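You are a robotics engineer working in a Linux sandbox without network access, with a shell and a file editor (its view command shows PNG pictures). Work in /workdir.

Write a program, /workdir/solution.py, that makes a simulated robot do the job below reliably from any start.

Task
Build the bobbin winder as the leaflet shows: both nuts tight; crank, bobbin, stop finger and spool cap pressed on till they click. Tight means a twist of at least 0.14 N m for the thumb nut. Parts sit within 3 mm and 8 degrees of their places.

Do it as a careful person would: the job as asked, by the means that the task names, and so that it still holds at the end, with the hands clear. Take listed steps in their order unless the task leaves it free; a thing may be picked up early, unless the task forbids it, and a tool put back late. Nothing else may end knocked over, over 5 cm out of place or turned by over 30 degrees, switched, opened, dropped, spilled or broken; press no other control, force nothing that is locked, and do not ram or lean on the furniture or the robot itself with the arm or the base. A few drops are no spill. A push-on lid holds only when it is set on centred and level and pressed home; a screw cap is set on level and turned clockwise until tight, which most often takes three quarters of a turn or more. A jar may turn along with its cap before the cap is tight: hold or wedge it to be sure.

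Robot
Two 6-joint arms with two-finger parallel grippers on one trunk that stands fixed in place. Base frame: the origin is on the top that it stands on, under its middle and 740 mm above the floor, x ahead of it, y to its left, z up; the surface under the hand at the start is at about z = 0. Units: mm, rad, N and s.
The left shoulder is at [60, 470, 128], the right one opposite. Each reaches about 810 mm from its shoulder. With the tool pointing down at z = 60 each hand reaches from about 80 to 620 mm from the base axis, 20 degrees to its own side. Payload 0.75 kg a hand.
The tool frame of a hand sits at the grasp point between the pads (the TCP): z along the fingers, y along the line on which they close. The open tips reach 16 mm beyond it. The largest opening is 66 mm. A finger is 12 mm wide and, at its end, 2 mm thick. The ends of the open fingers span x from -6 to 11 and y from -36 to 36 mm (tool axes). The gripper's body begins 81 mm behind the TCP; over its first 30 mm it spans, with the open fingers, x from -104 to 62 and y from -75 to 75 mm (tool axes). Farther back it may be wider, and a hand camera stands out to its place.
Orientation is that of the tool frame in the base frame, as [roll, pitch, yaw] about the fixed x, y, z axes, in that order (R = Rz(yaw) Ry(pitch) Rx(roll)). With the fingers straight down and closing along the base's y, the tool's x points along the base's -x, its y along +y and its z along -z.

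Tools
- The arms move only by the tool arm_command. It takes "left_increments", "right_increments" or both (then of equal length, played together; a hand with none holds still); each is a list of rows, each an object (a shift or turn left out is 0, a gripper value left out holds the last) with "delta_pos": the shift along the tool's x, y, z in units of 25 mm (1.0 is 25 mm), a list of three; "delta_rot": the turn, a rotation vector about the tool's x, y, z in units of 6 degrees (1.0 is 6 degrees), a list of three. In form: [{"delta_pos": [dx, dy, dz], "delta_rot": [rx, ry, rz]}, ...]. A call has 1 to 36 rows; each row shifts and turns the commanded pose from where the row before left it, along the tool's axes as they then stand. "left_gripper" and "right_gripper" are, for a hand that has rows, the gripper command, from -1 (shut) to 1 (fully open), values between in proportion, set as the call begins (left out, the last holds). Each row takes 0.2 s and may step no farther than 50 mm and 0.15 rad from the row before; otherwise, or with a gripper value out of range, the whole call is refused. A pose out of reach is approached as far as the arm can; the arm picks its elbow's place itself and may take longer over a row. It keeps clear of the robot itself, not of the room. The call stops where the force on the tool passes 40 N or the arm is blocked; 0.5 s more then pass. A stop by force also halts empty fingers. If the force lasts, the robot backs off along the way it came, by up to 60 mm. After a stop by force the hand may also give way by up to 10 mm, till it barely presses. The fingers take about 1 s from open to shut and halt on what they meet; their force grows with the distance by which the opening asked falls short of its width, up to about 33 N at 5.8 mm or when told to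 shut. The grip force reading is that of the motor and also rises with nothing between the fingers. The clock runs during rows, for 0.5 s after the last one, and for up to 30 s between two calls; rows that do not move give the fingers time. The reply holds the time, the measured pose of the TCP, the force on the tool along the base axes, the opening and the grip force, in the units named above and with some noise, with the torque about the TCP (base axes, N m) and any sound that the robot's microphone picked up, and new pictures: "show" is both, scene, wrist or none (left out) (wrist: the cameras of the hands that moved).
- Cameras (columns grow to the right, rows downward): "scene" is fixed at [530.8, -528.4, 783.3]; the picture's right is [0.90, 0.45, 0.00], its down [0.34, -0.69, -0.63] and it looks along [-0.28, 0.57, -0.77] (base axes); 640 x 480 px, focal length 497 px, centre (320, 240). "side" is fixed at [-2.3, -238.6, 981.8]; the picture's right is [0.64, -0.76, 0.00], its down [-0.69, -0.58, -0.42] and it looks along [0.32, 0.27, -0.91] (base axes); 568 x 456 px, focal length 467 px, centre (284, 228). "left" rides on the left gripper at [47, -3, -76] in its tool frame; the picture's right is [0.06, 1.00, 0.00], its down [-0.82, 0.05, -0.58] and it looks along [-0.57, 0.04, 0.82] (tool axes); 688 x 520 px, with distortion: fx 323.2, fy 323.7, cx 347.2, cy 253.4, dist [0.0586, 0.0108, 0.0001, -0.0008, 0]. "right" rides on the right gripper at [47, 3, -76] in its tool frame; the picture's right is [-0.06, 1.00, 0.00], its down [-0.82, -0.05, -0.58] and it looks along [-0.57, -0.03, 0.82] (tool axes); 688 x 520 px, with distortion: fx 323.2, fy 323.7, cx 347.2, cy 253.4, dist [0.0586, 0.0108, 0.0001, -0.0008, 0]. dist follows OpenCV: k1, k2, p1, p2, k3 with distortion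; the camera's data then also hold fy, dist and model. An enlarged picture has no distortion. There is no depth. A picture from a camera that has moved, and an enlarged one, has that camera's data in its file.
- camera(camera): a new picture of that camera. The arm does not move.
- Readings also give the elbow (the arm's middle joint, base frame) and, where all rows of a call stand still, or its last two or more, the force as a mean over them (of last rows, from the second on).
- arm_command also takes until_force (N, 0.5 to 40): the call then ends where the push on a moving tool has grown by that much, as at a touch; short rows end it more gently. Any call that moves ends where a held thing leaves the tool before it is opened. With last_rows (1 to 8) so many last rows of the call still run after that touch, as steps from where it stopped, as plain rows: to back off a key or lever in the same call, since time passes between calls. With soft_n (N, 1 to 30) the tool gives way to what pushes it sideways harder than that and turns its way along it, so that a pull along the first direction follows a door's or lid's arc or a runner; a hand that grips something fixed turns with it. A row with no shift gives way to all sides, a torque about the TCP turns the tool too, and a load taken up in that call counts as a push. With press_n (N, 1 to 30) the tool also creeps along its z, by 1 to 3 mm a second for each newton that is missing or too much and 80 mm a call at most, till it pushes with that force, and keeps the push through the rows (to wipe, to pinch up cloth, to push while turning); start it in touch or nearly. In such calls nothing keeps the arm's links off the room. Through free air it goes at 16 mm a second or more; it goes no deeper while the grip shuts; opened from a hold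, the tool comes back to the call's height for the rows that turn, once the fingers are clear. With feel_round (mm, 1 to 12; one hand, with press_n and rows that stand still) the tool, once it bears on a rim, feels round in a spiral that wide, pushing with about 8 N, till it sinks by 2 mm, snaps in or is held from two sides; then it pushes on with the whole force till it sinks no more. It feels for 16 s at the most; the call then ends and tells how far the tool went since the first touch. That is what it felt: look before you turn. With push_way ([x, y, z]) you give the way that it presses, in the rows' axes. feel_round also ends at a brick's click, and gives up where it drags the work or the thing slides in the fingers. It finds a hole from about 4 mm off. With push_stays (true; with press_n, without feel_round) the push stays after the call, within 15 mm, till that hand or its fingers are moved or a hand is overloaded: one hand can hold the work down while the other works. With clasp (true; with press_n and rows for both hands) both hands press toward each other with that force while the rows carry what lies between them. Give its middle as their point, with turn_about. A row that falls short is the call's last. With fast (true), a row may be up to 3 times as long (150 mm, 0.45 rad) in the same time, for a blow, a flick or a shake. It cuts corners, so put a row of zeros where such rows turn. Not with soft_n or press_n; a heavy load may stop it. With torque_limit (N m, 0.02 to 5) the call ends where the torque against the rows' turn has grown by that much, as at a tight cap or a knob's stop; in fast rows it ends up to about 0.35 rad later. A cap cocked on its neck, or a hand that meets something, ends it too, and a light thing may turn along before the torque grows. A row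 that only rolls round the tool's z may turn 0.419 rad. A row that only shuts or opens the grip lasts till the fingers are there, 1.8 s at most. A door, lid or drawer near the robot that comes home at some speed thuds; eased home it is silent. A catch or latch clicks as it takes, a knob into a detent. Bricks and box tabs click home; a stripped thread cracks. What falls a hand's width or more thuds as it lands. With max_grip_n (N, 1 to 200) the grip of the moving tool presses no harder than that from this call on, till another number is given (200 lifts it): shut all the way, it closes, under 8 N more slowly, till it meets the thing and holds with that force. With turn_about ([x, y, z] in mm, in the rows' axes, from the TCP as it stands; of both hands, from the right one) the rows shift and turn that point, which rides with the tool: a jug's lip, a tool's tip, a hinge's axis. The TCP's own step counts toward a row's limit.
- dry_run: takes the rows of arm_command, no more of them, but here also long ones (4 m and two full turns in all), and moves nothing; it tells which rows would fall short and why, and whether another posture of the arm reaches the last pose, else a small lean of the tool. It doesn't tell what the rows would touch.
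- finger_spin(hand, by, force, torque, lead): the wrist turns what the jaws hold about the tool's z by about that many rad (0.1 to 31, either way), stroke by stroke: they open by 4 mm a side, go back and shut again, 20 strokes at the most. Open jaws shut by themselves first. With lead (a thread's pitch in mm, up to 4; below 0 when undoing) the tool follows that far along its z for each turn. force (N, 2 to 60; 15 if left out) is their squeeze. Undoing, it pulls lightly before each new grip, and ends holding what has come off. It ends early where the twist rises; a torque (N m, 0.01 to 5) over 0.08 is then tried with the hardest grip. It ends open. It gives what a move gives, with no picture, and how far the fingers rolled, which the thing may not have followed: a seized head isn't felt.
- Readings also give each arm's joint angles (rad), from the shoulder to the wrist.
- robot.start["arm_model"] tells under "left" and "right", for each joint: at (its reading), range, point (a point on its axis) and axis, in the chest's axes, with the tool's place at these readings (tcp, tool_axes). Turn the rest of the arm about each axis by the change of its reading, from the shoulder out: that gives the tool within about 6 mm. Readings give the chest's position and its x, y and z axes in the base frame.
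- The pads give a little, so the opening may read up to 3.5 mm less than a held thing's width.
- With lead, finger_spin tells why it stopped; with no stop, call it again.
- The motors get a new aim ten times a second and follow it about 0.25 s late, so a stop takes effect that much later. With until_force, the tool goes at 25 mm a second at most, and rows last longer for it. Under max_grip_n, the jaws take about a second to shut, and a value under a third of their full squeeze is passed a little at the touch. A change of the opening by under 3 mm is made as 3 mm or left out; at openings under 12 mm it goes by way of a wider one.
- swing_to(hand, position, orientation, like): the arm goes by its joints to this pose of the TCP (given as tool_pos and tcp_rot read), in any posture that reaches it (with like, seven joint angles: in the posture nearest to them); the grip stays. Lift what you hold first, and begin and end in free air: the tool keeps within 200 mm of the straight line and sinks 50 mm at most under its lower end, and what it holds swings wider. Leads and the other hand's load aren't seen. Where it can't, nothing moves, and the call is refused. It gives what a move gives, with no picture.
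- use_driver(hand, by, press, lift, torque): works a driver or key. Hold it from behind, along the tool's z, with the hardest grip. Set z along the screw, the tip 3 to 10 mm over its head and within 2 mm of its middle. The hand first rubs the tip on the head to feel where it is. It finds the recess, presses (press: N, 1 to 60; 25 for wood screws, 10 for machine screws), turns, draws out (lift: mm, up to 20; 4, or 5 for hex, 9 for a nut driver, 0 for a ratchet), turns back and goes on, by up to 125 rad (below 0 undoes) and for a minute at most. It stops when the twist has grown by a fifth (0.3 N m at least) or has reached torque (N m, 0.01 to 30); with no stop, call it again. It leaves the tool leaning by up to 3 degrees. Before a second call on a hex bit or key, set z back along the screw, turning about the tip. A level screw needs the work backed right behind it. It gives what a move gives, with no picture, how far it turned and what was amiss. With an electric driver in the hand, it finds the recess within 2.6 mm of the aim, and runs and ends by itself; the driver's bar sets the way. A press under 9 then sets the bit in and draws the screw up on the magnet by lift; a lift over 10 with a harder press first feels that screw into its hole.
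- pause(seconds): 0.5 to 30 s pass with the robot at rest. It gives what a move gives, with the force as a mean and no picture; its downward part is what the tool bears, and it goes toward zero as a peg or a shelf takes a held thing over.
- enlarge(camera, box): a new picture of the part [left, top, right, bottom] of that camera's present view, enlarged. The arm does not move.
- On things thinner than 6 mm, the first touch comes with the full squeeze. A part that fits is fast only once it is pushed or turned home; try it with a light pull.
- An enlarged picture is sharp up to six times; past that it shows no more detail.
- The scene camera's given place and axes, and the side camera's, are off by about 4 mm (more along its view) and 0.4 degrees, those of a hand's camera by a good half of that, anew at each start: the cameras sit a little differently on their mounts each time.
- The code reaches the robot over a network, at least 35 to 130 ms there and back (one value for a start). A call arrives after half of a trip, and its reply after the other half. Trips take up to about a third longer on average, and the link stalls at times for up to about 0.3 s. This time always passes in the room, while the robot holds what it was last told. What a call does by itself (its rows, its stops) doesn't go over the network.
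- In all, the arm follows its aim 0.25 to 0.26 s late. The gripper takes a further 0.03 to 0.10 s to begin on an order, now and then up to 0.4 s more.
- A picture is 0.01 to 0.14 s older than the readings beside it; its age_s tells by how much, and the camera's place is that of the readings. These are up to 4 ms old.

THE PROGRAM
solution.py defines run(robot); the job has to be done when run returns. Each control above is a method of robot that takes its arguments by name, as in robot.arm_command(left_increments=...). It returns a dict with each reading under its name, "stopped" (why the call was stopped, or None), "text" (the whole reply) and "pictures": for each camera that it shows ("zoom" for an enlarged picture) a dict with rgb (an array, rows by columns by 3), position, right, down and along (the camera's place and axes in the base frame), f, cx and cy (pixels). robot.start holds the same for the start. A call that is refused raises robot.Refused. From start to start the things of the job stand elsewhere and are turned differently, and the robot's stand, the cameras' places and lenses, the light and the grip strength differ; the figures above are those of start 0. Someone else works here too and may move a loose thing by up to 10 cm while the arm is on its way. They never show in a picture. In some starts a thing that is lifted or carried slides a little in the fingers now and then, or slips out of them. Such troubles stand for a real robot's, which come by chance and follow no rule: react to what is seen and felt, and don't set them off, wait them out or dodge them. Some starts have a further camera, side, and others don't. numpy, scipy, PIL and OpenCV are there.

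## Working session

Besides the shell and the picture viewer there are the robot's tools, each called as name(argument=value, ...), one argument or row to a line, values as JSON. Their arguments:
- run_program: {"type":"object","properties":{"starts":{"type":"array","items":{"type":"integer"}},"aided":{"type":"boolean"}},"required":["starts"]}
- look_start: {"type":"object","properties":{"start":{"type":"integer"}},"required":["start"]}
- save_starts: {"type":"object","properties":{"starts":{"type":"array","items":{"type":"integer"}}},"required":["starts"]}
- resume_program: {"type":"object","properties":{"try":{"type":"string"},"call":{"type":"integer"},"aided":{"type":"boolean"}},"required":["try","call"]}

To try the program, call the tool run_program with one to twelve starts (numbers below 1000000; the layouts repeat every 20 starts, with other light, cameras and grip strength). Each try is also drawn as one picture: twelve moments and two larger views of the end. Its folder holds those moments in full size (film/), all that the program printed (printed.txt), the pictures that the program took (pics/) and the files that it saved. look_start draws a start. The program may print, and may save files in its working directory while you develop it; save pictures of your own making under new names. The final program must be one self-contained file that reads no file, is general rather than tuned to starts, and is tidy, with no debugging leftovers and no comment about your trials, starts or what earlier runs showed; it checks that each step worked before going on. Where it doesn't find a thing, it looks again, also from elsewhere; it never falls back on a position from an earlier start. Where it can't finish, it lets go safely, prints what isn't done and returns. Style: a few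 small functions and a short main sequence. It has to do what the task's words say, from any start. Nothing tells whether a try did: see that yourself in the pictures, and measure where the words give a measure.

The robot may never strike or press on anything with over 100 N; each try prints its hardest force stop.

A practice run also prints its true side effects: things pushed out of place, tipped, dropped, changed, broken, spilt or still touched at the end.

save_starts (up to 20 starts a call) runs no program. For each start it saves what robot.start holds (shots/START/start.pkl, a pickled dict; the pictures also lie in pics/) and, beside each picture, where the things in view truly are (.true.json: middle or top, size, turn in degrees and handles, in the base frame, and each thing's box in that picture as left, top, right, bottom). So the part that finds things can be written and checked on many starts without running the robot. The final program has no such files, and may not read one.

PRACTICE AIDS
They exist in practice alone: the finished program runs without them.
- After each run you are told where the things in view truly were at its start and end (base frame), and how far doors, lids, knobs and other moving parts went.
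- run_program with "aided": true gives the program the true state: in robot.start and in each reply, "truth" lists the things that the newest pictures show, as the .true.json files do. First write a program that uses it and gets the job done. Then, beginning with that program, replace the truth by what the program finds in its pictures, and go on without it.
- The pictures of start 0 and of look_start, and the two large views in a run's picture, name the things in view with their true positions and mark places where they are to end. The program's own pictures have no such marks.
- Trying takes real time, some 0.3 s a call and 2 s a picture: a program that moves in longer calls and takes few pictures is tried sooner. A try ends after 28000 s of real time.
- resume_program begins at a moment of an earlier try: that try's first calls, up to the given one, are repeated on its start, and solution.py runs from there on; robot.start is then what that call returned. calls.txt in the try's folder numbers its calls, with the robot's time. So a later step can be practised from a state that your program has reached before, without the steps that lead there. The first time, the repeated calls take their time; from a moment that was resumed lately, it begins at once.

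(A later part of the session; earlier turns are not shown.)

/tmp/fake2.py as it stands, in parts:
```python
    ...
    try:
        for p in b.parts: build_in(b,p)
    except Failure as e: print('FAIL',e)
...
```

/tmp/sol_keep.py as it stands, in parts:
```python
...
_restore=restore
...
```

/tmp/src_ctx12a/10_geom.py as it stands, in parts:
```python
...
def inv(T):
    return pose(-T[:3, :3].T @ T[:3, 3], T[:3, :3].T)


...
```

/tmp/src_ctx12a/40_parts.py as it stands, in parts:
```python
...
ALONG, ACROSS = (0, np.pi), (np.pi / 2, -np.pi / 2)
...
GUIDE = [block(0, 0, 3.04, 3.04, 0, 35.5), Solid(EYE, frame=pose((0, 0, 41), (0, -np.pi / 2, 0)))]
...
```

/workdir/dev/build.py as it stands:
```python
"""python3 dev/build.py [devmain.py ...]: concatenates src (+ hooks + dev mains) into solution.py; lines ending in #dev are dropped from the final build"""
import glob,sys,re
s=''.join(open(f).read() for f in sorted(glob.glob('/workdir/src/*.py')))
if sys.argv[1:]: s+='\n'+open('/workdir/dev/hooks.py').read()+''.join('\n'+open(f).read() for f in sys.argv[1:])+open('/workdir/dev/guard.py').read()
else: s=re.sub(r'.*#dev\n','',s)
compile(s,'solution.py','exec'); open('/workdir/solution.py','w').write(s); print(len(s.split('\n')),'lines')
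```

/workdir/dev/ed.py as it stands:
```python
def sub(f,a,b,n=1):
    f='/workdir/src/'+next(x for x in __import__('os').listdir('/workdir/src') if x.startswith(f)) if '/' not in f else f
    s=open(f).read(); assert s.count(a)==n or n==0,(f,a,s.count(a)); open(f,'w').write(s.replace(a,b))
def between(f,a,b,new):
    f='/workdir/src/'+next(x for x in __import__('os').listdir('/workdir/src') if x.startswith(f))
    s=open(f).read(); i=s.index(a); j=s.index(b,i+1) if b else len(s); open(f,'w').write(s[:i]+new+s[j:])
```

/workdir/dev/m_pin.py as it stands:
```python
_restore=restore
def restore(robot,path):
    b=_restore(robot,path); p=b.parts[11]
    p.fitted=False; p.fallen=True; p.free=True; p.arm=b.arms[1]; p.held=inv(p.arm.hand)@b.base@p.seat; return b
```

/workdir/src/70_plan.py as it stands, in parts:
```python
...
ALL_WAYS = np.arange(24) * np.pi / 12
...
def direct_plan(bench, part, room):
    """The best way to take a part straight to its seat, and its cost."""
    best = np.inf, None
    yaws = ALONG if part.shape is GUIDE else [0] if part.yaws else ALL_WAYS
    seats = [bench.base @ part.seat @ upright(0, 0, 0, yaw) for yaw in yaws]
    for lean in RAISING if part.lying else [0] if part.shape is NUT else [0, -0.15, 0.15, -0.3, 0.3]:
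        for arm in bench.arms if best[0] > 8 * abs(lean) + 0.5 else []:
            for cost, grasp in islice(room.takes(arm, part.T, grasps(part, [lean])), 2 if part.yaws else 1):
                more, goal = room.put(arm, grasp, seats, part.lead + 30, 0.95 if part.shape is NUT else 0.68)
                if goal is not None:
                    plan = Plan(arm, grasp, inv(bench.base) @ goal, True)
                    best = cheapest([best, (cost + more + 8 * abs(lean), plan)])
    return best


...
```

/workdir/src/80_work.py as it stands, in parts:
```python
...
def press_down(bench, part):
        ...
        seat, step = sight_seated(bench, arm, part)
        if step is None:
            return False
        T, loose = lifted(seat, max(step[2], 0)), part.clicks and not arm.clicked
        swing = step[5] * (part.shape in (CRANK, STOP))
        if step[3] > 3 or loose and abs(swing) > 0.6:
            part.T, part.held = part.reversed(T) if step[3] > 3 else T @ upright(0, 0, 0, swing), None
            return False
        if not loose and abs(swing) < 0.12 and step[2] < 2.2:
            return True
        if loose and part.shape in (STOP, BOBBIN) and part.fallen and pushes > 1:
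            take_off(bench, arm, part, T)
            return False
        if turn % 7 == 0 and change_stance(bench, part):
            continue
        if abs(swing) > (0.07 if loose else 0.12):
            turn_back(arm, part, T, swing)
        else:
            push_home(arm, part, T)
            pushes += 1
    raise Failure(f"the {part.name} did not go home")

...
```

```bash
cd /workdir && export OMP_NUM_THREADS=1 && python3 - <<'E'
exec(open('dev/ed.py').read())
sub('80','if not loose and abs(swing) < 0.12 and step[2] < 2.2:','if not loose and abs(swing) < 0.09 and step[2] < 2.2:')
sub('80','if abs(swing) > (0.07 if loose else 0.12):','if abs(swing) > (0.07 if loose else 0.09):')
sub('70','yaws = ALONG if part.shape is GUIDE else [0] if part.yaws else ALL_WAYS','yaws = ALONG if part.shape is GUIDE and part.setbacks else [0] if part.yaws else ALL_WAYS')
open('dev/m_turn.py','w').write('''_restore=restore
def restore(robot,path):
    b=_restore(robot,path); p=b.parts[9]
    p.fitted=False; p.free=True; p.arm=b.arms[0]; p.arm.clicked=True; p.held=inv(p.arm.hand)@b.base@p.seat
    for q in b.parts[10:]: q.fitted=True
    return b
''')
E
cat dev/m_none.py | head -5; echo /workdir/runs/057_start120/cp_9.pkl > dev/resume.txt; python3 dev/build.py dev/m_turn.py; sed "s/if a\[0\] in('TROUBLE',) or 'changed' in a\[0\] or.*: print/if a[0]=='TROUBLE' or a[0]=='PLAN' and a[1]=='thread guide': print/; s/for p in b.parts: build_in(b,p)/[setattr(p,'fitted',True) for p in b.parts[:10]]; build_in(b,b.parts[10])/" dev/fake.py > /tmp/fake2.py;  python3 -W ignore /tmp/fake2.py $(seq 0 19) | grep -v calls | paste - - | cut -c1-150
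```

```text
2114 lines
layout 0 [220.24 -17.32]	    PLAN thread guide left 0 seated yaw 1 0 lean -0
layout 1 [266.37  30.73]	    PLAN thread guide left 0 seated yaw 5 0 lean -0
layout 2 [ 231.26 -119.43]	    PLAN thread guide left 0 seated yaw 181 180 lean -0
layout 3 [271.66 -68.01]	    PLAN thread guide left 0 seated yaw 4 0 lean -0
layout 4 [175.8   30.49]	    PLAN thread guide left 0 seated yaw 344 0 lean -0
layout 5 [269.33 -68.07]	    PLAN thread guide left 0 seated yaw 332 0 lean -0
layout 6 [171.2  -18.05]	    PLAN thread guide left 0 seated yaw 4 0 lean -0
layout 7 [274.9   33.39]	    PLAN thread guide left 0 seated yaw 358 0 lean -0
layout 8 [124.99 -66.84]	    PLAN thread guide left 0 seated yaw 12 0 lean -0
layout 9 [218.62 -71.86]	    PLAN thread guide left 0 seated yaw 28 0 lean -0
layout 10 [270.05  31.39]	    PLAN thread guide left 0 seated yaw 10 0 lean -0
layout 11 [218.02  31.01]	    PLAN thread guide left 0 seated yaw 358 0 lean -0
layout 12 [271.93 -69.69]	    PLAN thread guide left 0 seated yaw 359 0 lean -0
layout 13 [217.71 -18.98]	    PLAN thread guide left 0 seated yaw 2 0 lean -0
layout 14 [167.32  30.15]	    PLAN thread guide left 0 seated yaw 353 0 lean -0
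layout 15 [222.96 -17.04]	    PLAN thread guide left 0 seated yaw 1 0 lean -0
layout 16 [213.96  80.9 ]	    PLAN thread guide left 0 seated yaw 344 0 lean -0
layout 17 [220.    80.95]	    PLAN thread guide left 0 seated yaw 358 0 lean -0
layout 18 [222.04 -21.8 ]	    PLAN thread guide left 0 seated yaw 351 0 lean -0
layout 19 [269.9   27.43]	    PLAN thread guide left 0 seated yaw 20 0 lean -0
```

resume_program(
  try="057_start120",
  call=1043,
)

```text
start 120: the program ran to its end; ended at 2089 s after 224 calls; force stops 0; side effects: none; picture: runs/059_start120/film.png
truly, at the start (base frame, mm): drive wheel middle [409.0, -213.0, 24.0], turned -56.0 degrees; idler hub middle [338.0, 364.0, 7.0], turned 83.0 degrees; rubber tyre middle [362.0, 229.0, 5.0], turned -157.0 degrees; spindle middle [430.0, 352.0, 23.0], turned 24.0 degrees; bridge plate middle [338.0, -53.0, 16.0], turned -100.0 degrees; spool pin middle [296.0, 150.0, 49.0], turned -89.0 degrees; felt pad middle [294.0, 254.0, 20.0], turned -89.0 degrees; thread spool middle [203.0, 394.0, 26.0], turned -97.0 degrees; thread guide middle [295.0, 202.0, 32.0], turned -89.0 degrees; thumb nut middle [481.0, -251.0, 7.0], turned 100.0 degrees; thumb nut middle [267.0, -340.0, 7.0], turned 145.0 degrees; crank middle [185.0, -277.0, 8.0], turned 6.0 degrees; bobbin middle [325.0, 68.0, 6.0], turned 76.0 degrees; stop finger middle [277.0, -193.0, 6.0], turned -72.0 degrees; spool cap middle [59.0, -181.0, 6.0], turned -130.0 degrees; bridge rest middle [338.0, -52.0, 6.0], turned -100.0 degrees
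truly, at the end (base frame, mm): drive wheel middle [202.0, -76.0, 42.0], turned -5.0 degrees; idler hub middle [201.0, -32.0, 25.0], turned 14.0 degrees; rubber tyre middle [201.0, -32.0, 26.0], turned 160.0 degrees; spindle middle [200.0, -7.0, 41.0], turned -32.0 degrees; bridge plate middle [202.0, -50.0, 38.0], turned -89.0 degrees; spool pin middle [296.0, 150.0, 49.0], turned -89.0 degrees; felt pad middle [294.0, 254.0, 20.0], turned -89.0 degrees; thread spool middle [203.0, 394.0, 26.0], turned -97.0 degrees; thread guide middle [295.0, 202.0, 32.0], turned -89.0 degrees; thumb nut middle [199.0, 21.0, 48.0], turned -83.0 degrees; thumb nut middle [203.0, -121.0, 48.0], turned 160.0 degrees; crank middle [202.0, -91.0, 73.0], turned -89.0 degrees; bobbin middle [200.0, -7.0, 56.0], turned 63.0 degrees; stop finger middle [228.0, -5.0, 56.0], turned -94.0 degrees; spool cap middle [59.0, -181.0, 6.0], turned -130.0 degrees; pin rest middle [295.0, 202.0, 13.0], turned -89.0 degrees
Stopped: the stop finger did not go home
Not fitted: stop finger
```

```bash
cd /workdir && cat runs/059_start120/log.txt | cut -c1-170 | head -40; python3 - <<'E'
import cv2,numpy as np,glob
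f=sorted(glob.glob('runs/059_start120/*insp.jpg'))
ims=[cv2.resize(cv2.imread(x),(688,520)) for x in ('runs/057_start120/1028_insp.jpg',f[-1])]
cv2.imwrite('/tmp/m.png',np.hstack(ims))
E
```

```text
START 02:05:37
  base 1048 [ 0.24  0.28 -0.11 -0.07 -0.08 -0.01] share 0.55
  inspect 1049 [-0.4   0.    1.51 -0.07 -0.3  -6.35] score 0.81 share 0.73
   stance 0.3 best 0.1 right
   turned back 1057 -6.353492376772498 13.1 -0.12
  base 1063 [-0.06 -0.02  0.24 -0.07 -0.07 -0.01] share 0.53
  inspect 1064 [-0.38 -0.09  0.96  0.37 -0.23 -6.03] score 0.80 share 0.75
   turned back 1071 -6.028290041016209 13.1 -0.03
  base 1077 [ 0.    0.02  0.13  0.01 -0.02  0.01] share 0.55
  inspect 1078 [-0.32  0.03  0.99 -0.06 -0.09 -5.94] score 0.81 share 0.76
   turned back 1086 -5.942056317148788 13.1 -0.1
  base 1092 [-0.04 -0.07  0.08  0.1  -0.04 -0.02] share 0.56
  inspect 1093 [ 0.04 -0.08  0.77 -0.72  0.31 -5.63] score 0.79 share 0.79
   turned back 1107 -5.630265290190325 13.1 -0.18
  base 1113 [ 0.05  0.07  0.03  0.14 -0.04  0.02] share 0.56
  inspect 1114 [-0.39 -0.17  0.57 -0.74  0.51 -5.57] score 0.80 share 0.78
   turned back 1122 -5.56534742506958 13.1 -0.11
  base 1128 [-0.18  0.17 -0.08  0.15 -0.02  0.08] share 0.58
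  inspect 1129 [-0.5  -0.3   1.89 -0.48 -0.08 -5.71] score 0.80 share 0.77
   turned back 1137 -5.70728126649469 13.1 -0.12
  base 1143 [ 0.32 -0.09  0.03  0.15 -0.02  0.01] share 0.61
  inspect 1144 [-0.44 -0.04  0.35 -0.58  0.27 -5.58] score 0.82 share 0.77
   turned back 1152 -5.582810381825102 13.8 -0.27
  base 1158 [-0.09  0.11 -0.09  0.26  0.04 -0.02] share 0.64
  inspect 1159 [-0.38 -0.18  1.15 -0.44  0.06 -5.61] score 0.81 share 0.77
   stance 0.7 best 0.1 right
   turned back 1174 -5.606850948969223 14.4 -0.27
  base 1180 [-0.07  0.22 -0.17  0.27  0.13 -0.04] share 0.63
  inspect 1181 [-0.47 -0.32  1.6  -0.34 -0.14 -5.59] score 0.82 share 0.77
   turned back 1190 -5.592397054231961 15.7 -0.29
  base 1196 [-0.2  -0.16 -0.52  0.27  0.16  0.05] share 0.64
  inspect 1197 [-0.43 -0.36  2.12 -0.29 -0.34 -5.7 ] score 0.80 share 0.78
   turned back 1204 -5.698022564795075 14.2 -0.26
  base 1210 [-0.03  0.2  -0.64  0.24  0.14 -0.02] share 0.64
  inspect 1211 [-0.3  -0.52  2.09 -0.1  -0.13 -5.53] score 0.76 share 0.78
   turned back 1218 -5.532248717454059 13.6 -0.19
  base 1224 [-0.16  0.11 -0.63  0.31  0.17 -0.05] share 0.62
  inspect 1225 [-0.28 -0.45  1.93 -0.05 -0.06 -5.46] score 0.77 share 0.78
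   turned back 1234 -5.463646462200835 16.2 -0.26
  base 1240 [-0.25 -0.01 -0.48  0.33  0.18  0.03] share 0.62
```

View /tmp/m.png

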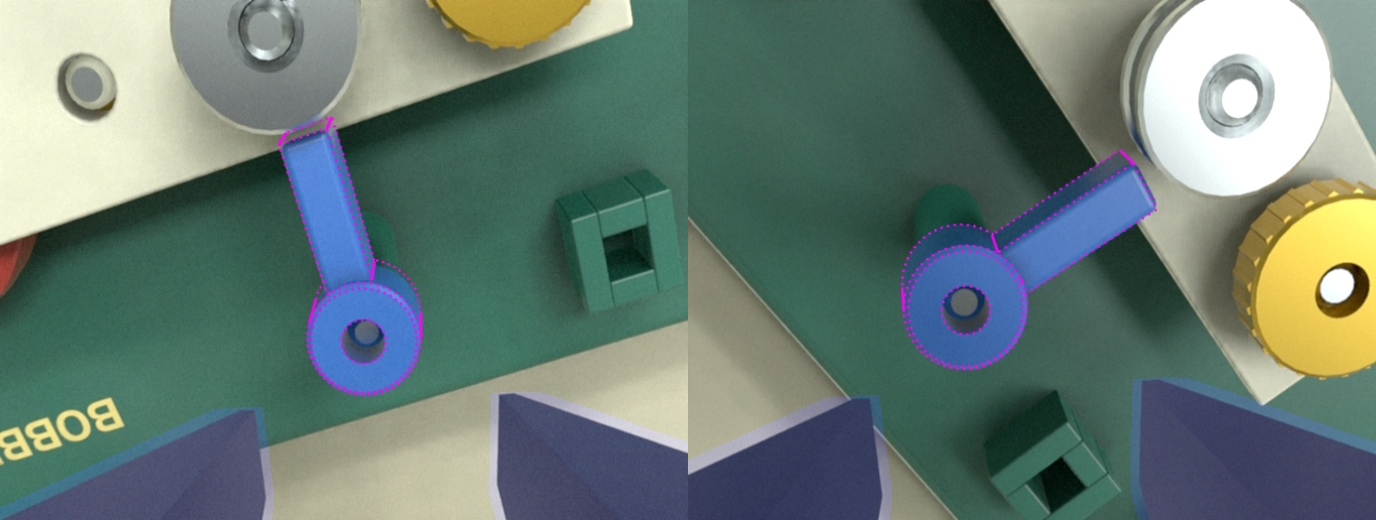

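```bash
cd /workdir && cat dev/resume.txt && ls src && wc -l src/* && grep -n "swing" src/80_work.py
```

```text
/workdir/runs/057_start120/cp_9.pkl
00_head.py
10_geom.py
20_shapes.py
30_view.py
40_parts.py
50_arm.py
55_bench.py
60_calib.py
70_plan.py
75_find.py
80_work.py
   11 src/00_head.py
   64 src/10_geom.py
  126 src/20_shapes.py
  154 src/30_view.py
  155 src/40_parts.py
  322 src/50_arm.py
   98 src/55_bench.py
  130 src/60_calib.py
  186 src/70_plan.py
  244 src/75_find.py
  549 src/80_work.py
 2039 total
74:    swings = [nudged(T, np.r_[0, 0, 0, turn * axes[:, 1]], pinch) for turn in np.linspace(-0.64, 0.64, 17)]
77:                  for guess in (T, best_match([view], edges, swings, 7, 0.6, axes.T[::2])[0]))
140:def swing_of(view, T):
161:    start = seat @ upright(0, 0, 0, swing_of(wide, seat) if part.shape is STOP else 0)
437:        swing = step[5] * (part.shape in (CRANK, STOP))
438:        if step[3] > 3 or loose and abs(swing) > 0.6:
439:            part.T, part.held = part.reversed(T) if step[3] > 3 else T @ upright(0, 0, 0, swing), None
441:        if not loose and abs(swing) < 0.09 and step[2] < 2.2:
448:        if abs(swing) > (0.07 if loose else 0.09):
449:            turn_back(arm, part, T, swing)
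```

```bash
cd /workdir && cat src/80_work.py
```

```text
# ------------------------------------------------------------------ measuring closely


class Bench:
    """The robot, and what is known of the things on the table. doubter is the arm, if any, that
    did not see the base where it was thought to be."""

    base = leaflet = doubter = None

    def __init__(self, robot):
        self.robot, self.arms = robot, [Arm(robot, side) for side in ("right", "left")]
        self.parts = kit()
        plate, guide, pin, felt = (self.parts[k] for k in (4, 10, 11, 12))
        self.rests = [Rest("bridge rest", PLATE_REST, (plate, 0, 12)),
                      Rest("pin rest", PIN_REST, (pin, 52.3, 8), (guide, 0, 8), (felt, -52.3, 18))]

    def things(self, *without):
        """Everything that stands in the way, as pairs of shape and pose."""
        parts = [(part.shape, self.base @ part.seat if part.fitted else part.T)
                 for part in self.parts if part not in without and (part.fitted or part.T is not None)]
        rests = [(rest.shape, rest.T) for rest in self.rests if rest.T is not None]
        return [(FIXTURES, np.eye(4)), (LEAFLET, self.leaflet), (BASE, self.base), *rests, *parts]

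    def ground(self, *without):
        """The relief of what loose parts may lie on."""
        loose = [part for part in self.parts if not part.fitted and part.shape is not PLATE]
        return Relief(self.things(*loose, *without)[2:], -2)


def spun(part, T):
    """The poses that a part at T may take by rolling between the pads."""
    yaws = np.linspace(-0.6, 0.6, 31) if part.shape in (CRANK, STOP) else [0]
    return [nudged(T, np.r_[0, 0, 0, yaw * T[:3, 2]], apply(T, part.hold.point)) for yaw in yaws]


def sight_part(bench, arm, part):
    """Measures closely where a part lies under the hand. Its rest, if it has one, shows the way.
    A thin, shiny part that lies on its side does not show its height."""
    view = arm.zoom(arm.look(), around(apply(part.T, part.points), 12))
    give = 0.1 if part.lying and not part.stands_alone else 1
    turns = np.linspace(-3, 3, 7) / norm(part.points, axis=1).max() if part.yaws or askew(part.T) else [0]
    guesses = [nudged(part.T, np.r_[0, 0, z * give, 0, 0, turn]) for z in (-3, 0, 3) for turn in turns]
    reach = 12
    if part.rest:
        laden, guesses = part.rest.laden(), [T @ inv(part.T) @ part.rest.T for T in guesses]
        part.rest.place(best_match([view], lambda view, T: view.edges(laden, T, 0.5), guesses, reach)[0])
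        guesses, reach = [lifted(part.T, z) for z in (-1.5, 0, 1.5)], 2.4
    others = [thing for thing in bench.things(part)[3:] if norm(thing[1][:2, 3] - part.T[:2, 3]) < 70]

    def edges(view, T):
        return view.edges(part.shape, T, 0.5, others)

    T, score = best_match([view], edges, guesses, reach)
    tilt = 3 if abs(part.T[2, 2]) < 0.999 and part.stands_alone else 0.5
    free = leeway((2, 2, 2 * give), (tilt, tilt, 3 * (len(turns) > 1 or tilt > 1)))
    fit = fit_edges([view], edges, T, free, (1, 0.5, 0.25, 0.12))
    log('  seen', bench.robot.n, gap(fit.T, part.T) * DEG, 'score %.2f share %.2f' % (score, fit.share)); save(f'{bench.robot.n:04d}_seen', view, [edges(view, fit.T)[::2]]); rec('seen', part.name, view, fit.T)  #dev
    if score + fit.share < 0.88:
        part.lose(part.T[:3, 3])
        raise Trouble(f"the {part.name} is not where it was")
    part.T = fit.T


def sight_held(arm, part, wide):
    """Measures the part's pose in the hand afresh: it may have slid or swung between the pads."""
    T, axes, pinch = arm.hand @ part.held, arm.hand[:3, :3], apply(arm.hand, TIP - (0, 0, 5))
    view = arm.zoom(wide, around(apply(T, part.points), 2 + 5 * bool(part.yaws)))

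    def edges(view, T):
        return view.edges(part.shape, T, 0.4)

    T = best_match([view], edges, spun(part, T), 1.5 * (part.shape in (CRANK, STOP)), 0.5)[0]
    swings = [nudged(T, np.r_[0, 0, 0, turn * axes[:, 1]], pinch) for turn in np.linspace(-0.64, 0.64, 17)]
    free = np.kron(np.eye(2), axes) @ leeway((1, 0.5, 0.7), 1.5 if part.yaws else (0.5, 1.5, 0))
    kept, slid = (fit_edges([view], edges, guess, free, (1, 0.5, 0.25, 0.12), pinch)
                  for guess in (T, best_match([view], edges, swings, 7, 0.6, axes.T[::2])[0]))
    fit = slid if slid.share > kept.share + 0.04 and slid.count > 0.95 * kept.count else kept
    log('  held', arm.robot.n, gap(inv(arm.hand) @ fit.T, part.held) * DEG, 'tilt %.1f share %.2f %.2f' % (tilt_of(fit.T) * 57.3, kept.share, slid.share), 'pinch', apply(inv(arm.hand) @ fit.T, part.hold.point)); save(f'{arm.robot.n:04d}_held', view, [edges(view, fit.T)[::2]]); rec('held', part.name, view, fit.T, hand=arm.hand, guess=T)  #dev
    part.held = inv(arm.hand) @ fit.T


def base_edges(bench, *hiding):
    """The edges of the base and what is fitted to it, as a function of view and pose."""
    shapes = [(BASE, np.eye(4))] + [(part.shape, part.seat) for part in bench.parts if part.fitted]

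    def edges(view, T):
        placed = [(shape, T @ seat) for shape, seat in shapes]
        solid = [*hiding, (BASE[1:], placed[0][1])] + placed[1:]
        return np.vstack([view.edges(shape, at, 0.7, [s for s in solid if s[1] is not at])
                          for shape, at in placed])
    return edges


def sight_base(bench, arm, wide, spot, *hiding):
    """The base's pose as this hand's camera sees it round a spot in the base's frame."""
    spot, edges = apply(bench.base, spot), base_edges(bench, *hiding)
    box = np.array([(x, y, z) for x in (-32, 32) for y in (-32, 32) for z in (-25, 0)])
    view = arm.zoom(wide, spot + box)
    fit = fit_edges([view, wide], edges, bench.base, leeway(3, 0.5), (2, 1, 0.5, 0.25, 0.15), spot)
    if fit.share < 0.58:
        turns = [nudged(bench.base, np.r_[0, 0, 0, 0, 0, turn], spot) for turn in np.linspace(-0.1, 0.1, 9)]
        guess = best_match([wide], edges, turns, 16, 1)[0]
        fit = max(fit, fit_edges([view, wide], edges, guess, leeway(3, 0.5), (1, 0.5, 0.25, 0.15), spot),
                  key=lambda fit: fit.share)
    log('  base', bench.robot.n, np.r_[apply(fit.T @ inv(bench.base), spot) - spot, gap(fit.T, bench.base)[3:]] * DEG, 'share %.2f' % fit.share); save(f'{bench.robot.n:04d}_base', view, [edges(view, fit.T)[::2]])  #dev
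    if fit.share < 0.45:
        bench.doubter = arm
        raise Trouble("the base is not where it was")
    shift = spot - apply(fit.T @ inv(bench.base), spot)
    bench.base = nudged(bench.base, np.r_[-shift[:2], 0, 0, 0, wrap(yaw_of(fit.T) - yaw_of(bench.base))], spot)
    return fit.T, view


def find_base(bench):
    """Lets the arm that missed the base look for it from high above."""
    bench.doubter.rise(100, 20)
    found = first_sight(bench.doubter, base_edges(bench), 0.56)[1].T
    bench.base, bench.doubter = upright(*found[:2, 3], 0, yaw_of(found)), None


def sight_mate(bench, part, base, view, *hiding):
    """How far the tip of a loose shaft or pin that the part goes on stands off its place."""
    below = [other for other in bench.parts if other.fitted and norm((other.seat - part.seat)[:2, 3]) < 1]
    mate = max(below, key=lambda other: other.top, default=None)
    if mate is None:
        return np.eye(4)
    T = base @ mate.seat

    def edges(view, at):
        rows = view.edges(mate.shape, at, 0.2, hiding)
        return rows[rows[:, 2] > T[2, 3] + mate.points[:, 2].max() - 10]

    guess = best_match([view], edges, [T], 4 if mate.shape is PIN else 1, 0.25)[0]
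    fit = fit_edges([view], edges, guess, leeway((1, 1, 0.1)), (0.5, 0.25, 0.12))
    log('  mate', mate.name, gap(fit.T, T)[:3], 'share %.2f' % fit.share); save(f'{bench.robot.n:04d}_mate', view, [edges(view, fit.T)[::2]])  #dev
    return fit.T @ inv(T) if fit.share > 0.5 else np.eye(4)


def swing_of(view, T):
    """Roughly how far the blue arm of the stop finger is swung from where it points at T."""
    yaws = np.arange(-np.pi, np.pi, 0.05)
    points = apply(T, [[(r * np.cos(yaw), r * np.sin(yaw), 10) for r in range(12, 23, 2)] for yaw in yaws])
    _, green, blue = np.moveaxis(view.sample(view.rgb + 10, view.pixels(points)), -1, 0)
    blue = (np.log(blue / green) * view.sees(points)).mean(1)
    return np.angle(1 + (blue > max(blue.max() - 0.1, 0.15)) @ np.exp(1j * yaws))


def shows_foot(view, T):
    """Whether the pin at T is upside down: its foot has a sharp edge, while its top is smooth."""
    rows = view.edges(turned((3, 80), (3, 81)), T, 0.2)
    near = rows[(rows[:, :2] - apply(T, 81 * UP)[:2]) @ unit((view.eye - T[:3, 3])[:2]) > 1.5]
    return len(near) > 8 and view.search(near, np.outer((-0.15, 0, 0.15), UP), 0.15).max() > 0.5


def sight_seated(bench, arm, part):
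    """Looks at a part that was let go on its mate. Gives its seat and its step from there."""
    wide = arm.look()
    base = sight_base(bench, arm, wide, part.seat[:3, 3], (part.shape, bench.base @ part.seat))[0]
    seat = base @ part.seat
    start = seat @ upright(0, 0, 0, swing_of(wide, seat) if part.shape is STOP else 0)
    span = np.vstack([apply(lifted(start, z), part.points) for z in (0, min(part.lead, 25))])
    view = arm.zoom(wide, around(span, 4 + 3 * bool(part.yaws)))
    others = [(BASE[1:], base)] + [(other.shape, base @ other.seat) for other in bench.parts if other.fitted]

    def edges(view, T):
        return view.edges(part.shape, T, 0.4, others)

    guesses = [lifted(T, z) for T in spun(part, start) for z in np.arange(-1, part.lead + 2, 0.7)]
    guess, score = best_match([view], edges, guesses, 0.8)
    free = leeway((0.5, 0.5, 2), (1, 1, 4 * bool(part.yaws)))
    fit = fit_edges([view], edges, guess, free, (1, 0.5, 0.25, 0.12))
    log('  inspect', bench.robot.n, gap(fit.T, seat) * DEG, 'score %.2f share %.2f' % (score, fit.share)); save(f'{bench.robot.n:04d}_insp', view, [edges(view, fit.T)[::2]]); part.shape is NUT or rec('insp', part.name, view, fit.T, seat=seat)  #dev
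    step = gap(fit.T, seat)
    if part.shape is PIN and part.fallen and shows_foot(view, fit.T):
        step[3] = np.pi
    return seat, step if score + fit.share > 1.04 and step[2] > -4.5 and norm(step[:2]) < 5 else None

# ------------------------------------------------------------------ taking and putting


def pick(bench, part, plan):
    """Takes a part up."""
    arm = plan.arm
    make_way(bench, arm)
    arm.grip(opening(part.hold.width, part.hold.cramped))
    tips = apply(part.T @ plan.grasp, TIP)[2]
    rise = max(apply(part.T, part.points)[:, 2].max() - tips + 12, 30)
    travel(arm, lifted(part.T @ plan.grasp, rise), bench.things())
    sight_part(bench, arm, part)
    T, part.touched = part.T @ plan.grasp, True
    arm.go(lifted(T, rise - 6), lifted(T, 14), pace=8)
    arm.hover(T, TIP, 6, 0.9)
    arm.sink(T[2, 3], firmest=3)
    arm.rest()
    if norm(arm.tips - apply(T, TIP)) > 6:
        raise Trouble(f"the fingers did not get to the {part.name}")
    arm.grip(0, part.force)
    log('  grasp', gap(arm.hand, T) * DEG, 'width', arm.width)  #dev
    if not holding(arm, part):
        raise Trouble(f"the fingers missed the {part.name}")
    held = inv(arm.hand) @ part.T
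    part.held, part.rest = pose((0, -apply(held @ plan.grasp, TIP)[1], 0)) @ held, None
    arm.rise(22, 5)


def holding(arm, part):
    return -4 < arm.width - part.hold.width < 1.5


def in_hand(part):
    return part.held is not None and not part.free and holding(part.arm, part)


def set_down(bench, part, plan):
    """Puts the held part on the free place that the plan names."""
    arm, width = plan.arm, part.hold.width
    travel(arm, lifted(plan.goal @ inv(part.held), 25), bench.things(part), apply(part.held, part.points))
    sight_held(arm, part, arm.look())
    T = plan.goal @ inv(part.held)
    arm.hover(T, TIP, 6, 2)
    arm.sink(T[2, 3] - 5, firmest=3.5)
    log('  set down', gap(arm.hand @ part.held, plan.goal) * DEG, arm.force)  #dev
    placed = pose(gap(arm.hand @ part.held, plan.goal)[:3] * (1, 1, 0)) @ plan.goal
    if tilt_of(placed) < 0.8:
        placed = upright(*placed[:2, 3], 0, yaw_of(placed))
    arm.rest()
    arm.grip(opening(width))
    part.T, part.held, part.moves = placed, None, part.moves + 1


def put_away(bench, part):
    """Stands a part that the hand still holds on the table."""
    part.arm.rise(25, 4)
    part.arm.sync()
    for limit in 2.5, 6, 30:
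        plan = standing_plan(bench, part, part.arm, inv(part.held), Room(bench, part), limit)
        if plan:
            return set_down(bench, part, plan)
    raise Failure(f"there is no place to put the {part.name} down")


def line_up(bench, part, plan):
    """Carries the part to where the camera sees both it and its seat, then over the seat. Gives
    the hand's pose with the part seated."""
    arm, things, load = plan.arm, bench.things(part), apply(part.held, part.points)
    T = lifted(bench.base @ plan.goal @ inv(part.held), part.lead + 12)
    aside = min(norm(part.points[:, :2], axis=1).max(), 27) + 8
    beside = pose(-aside * unit(T[:3, 0] * (1, 1, 0))) @ T
    points = apply(beside, np.vstack([load, hand_cloud(arm.width)]))
    beside = within_reach(arm, lifted(beside, max(Relief(things, 6).depth(points) + 8, 0)))
    travel(arm, beside, things, load)
    wide = arm.look()
    sight_held(arm, part, wide)
    hiding = part.shape, arm.hand @ part.held
    base, view = sight_base(bench, arm, wide, (*part.seat[:2, 3], part.entry), hiding)
    seated = sight_mate(bench, part, base, view, hiding) @ base @ plan.goal @ inv(part.held)
    arm.go(lifted(seated, max(beside[2, 3] - seated[2, 3], part.lead + 14)), pace=8)
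    return seated


def engage(arm, part, seated, feel):
    """Starts the part on its mate, if asked feeling for it, and tells whether it went on."""
    entry, foot = lifted(seated, part.lead), part.held[:3, 3]
    def st(tag): log('  ', tag, arm.robot.n, np.r_[apply(arm.hand, foot) - apply(entry, foot), gap(arm.hand, entry)[3:]] * DEG, 'F', arm.force, 'w', arm.width)  #dev
    engage.st = st  #dev
    arm.hover(entry, foot, 5, 0.45)
    went = arm.sink(entry[2, 3] - 4.5, 1.8)
    st('engage %s' % went)  #dev
    if feel and not went:
        arm.send([arm.aim], may_stop=True, press_n=5, feel_round=3, push_way=(-arm.hand[2, :3]).tolist())
        went = arm.hand[2, 3] < entry[2, 3] - 2.7
        st('felt %s' % went)  #dev
    return went


def slide_down(arm, part, seated):
    """Takes the started part down its mate, and tells whether it kept on it. The plate has to
    pass all its pegs: let go on one of them, it would jam."""
    if part.shape is NUT:
        arm.rest()
        arm.roll(WIND - arm.wrist, 0.2, torque_limit=0.05)
    else:
        arm.go(lifted(seated, -1), pace=4, free=False)
        engage.st('down lead %.1f' % part.lead)  #dev
    step = gap(arm.hand @ part.held, seated @ part.held)
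    return norm(step[:2]) < 4 and (part.shape is not PLATE or step[2] < 8)


def put_on(bench, part, plan):
    """Gets the held part onto its mate, down as far as it goes, and lets it go."""
    arm = plan.arm
    arm.clicked = False
    for attempt in range(6):
        seated = line_up(bench, part, plan)
        if engage(arm, part, seated, attempt >= 2) and slide_down(arm, part, seated):
            break
        arm.rise(max(seated[2, 3] + part.lead - arm.hand[2, 3], 0) + 14, 4)
        arm.sync()
    else:
        raise Trouble(f"the {part.name} would not go on")
    arm.rest()
    arm.grip(opening(part.width, part.shape is NUT))
    part.free = True

# ------------------------------------------------------------------ making fast


def straddle(arm, T, point):
    """Brings the hand down, turned as it is, till one of its points is at the origin of T."""
    goal = pose(T[:3, 3] - apply(arm.hand, point)) @ arm.hand
    arm.go(lifted(goal, max(arm.hand[2, 3] - goal[2, 3], 14)), lifted(goal, 14), pace=8)
    arm.hover(goal, point, 5, 0.7)
    arm.sink(goal[2, 3], firmest=3)


def grip_nut(arm, part, T, offset, force):
    """Takes hold of the nut at T, with its axis so far off the middle of the pads."""
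    level = hand_at((0, 0, 0), yaw_of(arm.hand) + np.pi)
    arm.go(pose(arm.hand[:3, 3], level[:3, :3]))
    straddle(arm, lifted(T, 5.7), TIP - (offset, 0, 0))
    arm.grip(0, force)
    if not holding(arm, part):
        raise Trouble("the fingers missed the nut")
    arm.rest()


def tighten(arm):
    """Turns slowly on till the pads slip, and gives the twist that it reached."""
    twists = []
    for _ in range(6):
        arm.roll(0.07, 0.025)
        twists.append(arm.twist)
    log('   tighten', arm.robot.n, twists, arm.width)  #dev
    arm.roll(-0.015)
    return sorted(twists)[-2]


def back_off(arm, part, width):
    """Lets go of a part on its mate and rises to where the camera sees it."""
    if abs(arm.width - part.width) < 3:
        arm.grip(width)
    arm.rise(part.top + 27 - arm.tips[2])
    if arm.width < part.width:
        arm.grip(width)


def screw_down(bench, part):
    """Runs a nut down by strokes of the wrist and tightens it. Tells whether it is on its stud."""
    stalls = proofs = 0
    for turn in range(24):
        arm = part.arm
        back_off(arm, part, opening(part.width, True))
        if turn == 0 and change_stance(bench, part):
            continue
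        arm.roll((0 if stalls else -WIND) - arm.wrist)
        arm.sync()
        seat, step = sight_seated(bench, arm, part)
        if step is None or proofs >= 2:
            return step is not None
        height, T = step[2], lifted(seat, max(step[2] - 1, 0))
        if stalls and height < min(2 + 0.8 * stalls, 4.4):
            grip_nut(arm, part, T, 0, 200)
            twist = tighten(arm)
            proofs += sum(twist > level for level in TIGHT)
            stalls *= twist > 0.13
        else:
            grip_nut(arm, part, T, 1.7, 15)
            stopped = arm.roll(WIND - arm.wrist, 0.2, torque_limit=0.05 if height < 2.7 else 0.1)
            stalls = stalls + 1 if stopped and height < 4.4 else 0
            log('   stroke', arm.robot.n, apply(arm.hand, (1.0, 0, 16.2)) - T[:3, 3], 'q6 %.2f' % arm.wrist, arm.force, arm.twist, arm.width, stopped)  #dev
    raise Failure(f"the {part.name} did not get tight")


def turn_back(arm, part, T, angle):
    """Turns a part that sits askew on its mate."""
    straddle(arm, lifted(T, part.pinch - 3), TIP)
    arm.grip(0, 15)
    arm.go(nudged(arm.hand, np.r_[0, 0, 0, -angle * UP], T[:3, 3]), free=False)
    log('   turned back', arm.robot.n, angle * 57.3, arm.width, arm.twist)  #dev
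    arm.rest()


def push_home(arm, part, T):
    """Presses the part at T down with the tips of the half shut fingers."""
    width, top = part.face
    arm.grip(width)
    straddle(arm, lifted(T, top), TIP + (np.clip(-30 * arm.hand[2, 0], -4, 4), 0, 0))
    arm.press(36 if part.clicks else 12)
    arm.rest()


def take_off(bench, arm, part, T):
    """Takes a part that is upside down off its mate and lays it aside."""
    straddle(arm, lifted(T, part.pinch - 3), TIP)
    arm.grip(0)
    part.held, part.free = inv(arm.hand) @ T, False
    put_away(bench, part)
    part.T = part.reversed(part.T)


def change_stance(bench, part):
    """Brings either hand upright over a part on its mate, if it can work there much more easily
    than the hand as it stands. Tells whether it did."""
    room, seat = Room(bench, part), bench.base @ part.seat
    way = apply(seat, (0, 0, part.pinch)) - part.arm.tips
    now = pose(way) @ part.arm.hand
    present = room.cost(part.arm, now) + 8 * (np.pi - tilt_of(now)) + max(norm(way[:2]) - 15, 0) / 5
    stances = [hand_at((0, 0, part.pinch), yaw) for yaw in part.yaws or ALL_WAYS[::2]]
    cost, stance, arm = min(((*room.take(arm, seat, stances), arm) for arm in bench.arms), key=lambda way: way[0])
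    log('   stance %.1f' % present, 'best %.1f' % cost, arm.side)  #dev
    if cost + 1.15 >= min(present, 8):
        return False
    arm.clicked, part.T, part.free = part.arm.clicked, lifted(seat, part.lead), True
    make_way(bench, arm)
    part.arm, part.held = arm, inv(stance)
    arm.grip(opening(part.width, part.shape is NUT))
    travel(arm, lifted(seat @ stance, part.top + 22 - seat[2, 3] - part.pinch), bench.things())
    log('   changed stance', arm.robot.n)  #dev
    return True


def press_down(bench, part):
    """Sees a part home on its mate. Tells whether it is; if not, it has to be taken up anew.
    After a fall, the stop finger or the bobbin may be upside down: then it does not click."""
    pushes = 0
    for turn in range(14):
        arm = part.arm
        back_off(arm, part, opening(part.width))
        if tilt_of(arm.hand) < 2.6 and change_stance(bench, part):
            continue
        arm.sync()
        seat, step = sight_seated(bench, arm, part)
        if step is None:
            return False
        T, loose = lifted(seat, max(step[2], 0)), part.clicks and not arm.clicked
        swing = step[5] * (part.shape in (CRANK, STOP))
        if step[3] > 3 or loose and abs(swing) > 0.6:
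            part.T, part.held = part.reversed(T) if step[3] > 3 else T @ upright(0, 0, 0, swing), None
            return False
        if not loose and abs(swing) < 0.09 and step[2] < 2.2:
            return True
        if loose and part.shape in (STOP, BOBBIN) and part.fallen and pushes > 1:
            take_off(bench, arm, part, T)
            return False
        if turn % 7 == 0 and change_stance(bench, part):
            continue
        if abs(swing) > (0.07 if loose else 0.09):
            turn_back(arm, part, T, swing)
        else:
            push_home(arm, part, T)
            pushes += 1
    raise Failure(f"the {part.name} did not go home")

# ------------------------------------------------------------------ the job


def fetch(bench, part):
    """Takes the part to its mate, or to a place from which it can be taken there."""
    find(bench, part)
    part.misses.append(middle_of(part.shape, part.T))
    plan = choose_plan(bench, part)
    log('PLAN', part.name, plan.arm.side, bench.robot.n, 'seated' if plan.seated else plan.goal[:3, 3], 'yaw %.0f %.0f lean %.0f' % ((yaw_of(part.T @ plan.grasp) * 57.3 + 180) % 360, (yaw_of(plan.goal @ plan.grasp) * 57.3 + 180) % 360, 180 - tilt_of(plan.grasp) * 57.3))  #dev
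    part.plan, part.arm, part.free = plan, plan.arm, False
    pick(bench, part, plan)
    part.misses.pop()
    (put_on if plan.seated else set_down)(bench, part, plan)


def follow_up(bench, part):
    """Sees to a part that the hand has let go, missed or lost."""
    tips = part.arm.tips
    part.arm.rest()
    near = part.held is not None and norm((apply(bench.base @ part.seat @ inv(part.held), TIP) - tips)[:2]) < 40
    if near or part.free and change_stance(bench, part):
        part.fitted = (screw_down if part.shape is NUT else press_down)(bench, part)
    if not part.fitted:
        part.arm.grip(max(part.arm.width, opening(part.width)))
        part.arm.rise(40)
        if part.held is not None:
            part.fallen = True
            part.lose(tips)
    part.arm = part.held = None


def build_in(bench, part):
    """Brings a part to its place and makes it fast there, starting anew after any trouble."""
    for _ in range(32):
        try:
            if bench.doubter and not (part.shape is PLATE and in_hand(part)):
                find_base(bench)
            elif part.arm is None:
                fetch(bench, part)
            elif not in_hand(part):
                follow_up(bench, part)
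            elif part.plan.seated and not part.stands_alone and part.setbacks < 4:
                put_on(bench, part, part.plan)
            else:
                put_away(bench, part)
        except Trouble as trouble:
            print(f"{part.name}: {trouble}")
            part.setbacks += 1
            log('TROUBLE', bench.robot.n, trouble, part.arm and (part.arm.tips, part.arm.width))  #dev
        if part.fitted:
            return
    raise Failure(f"the {part.name} could not be fitted")


def withdraw(bench, arm):
    """Lets go of what the hand holds and takes it clear of the work."""
    for part in bench.parts:
        if part.arm is arm and in_hand(part):
            put_away(bench, part)
    if not arm.parked:
        arm.rest()
        arm.grip(min(arm.width + 10, 66))
        arm.rise(40)
        park(arm, UNKNOWN if bench.base is None else bench.things() + UNKNOWN)


def build(bench):
    if bench.base is not None: return [build_in(bench, part) or checkpoint(bench, str(k)) for k, part in enumerate(bench.parts) if not part.fitted]  #dev
    for arm in bench.arms:
        park(arm)
    bench.base, bench.leaflet = calibrate(bench.arms)
    survey(bench)
    checkpoint(bench, 'found')  #dev
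    for part in bench.parts:
        build_in(bench, part)
        checkpoint(bench, str(bench.parts.index(part)))  #dev


def attempt(step, bench, *arguments):
    try:
        step(bench, *arguments)
    except (Trouble, Failure, bench.robot.Refused) as reason:
        print("Stopped:", reason)
        log('FAILED', bench.robot.n, reason)  #dev


def run(robot):
    robot = Counted(robot); again = resumed(robot); Bench = (lambda r: again) if again else globals()['Bench']  #dev
    bench = Bench(robot)
    attempt(build, bench)
    for arm in bench.arms:
        attempt(withdraw, bench, arm)
    left = [part.name for part in bench.parts if not part.fitted]
    print("Not fitted: " + ", ".join(left) if left else "The bobbin winder is built.")
    log('END', robot.clock)  #dev
```

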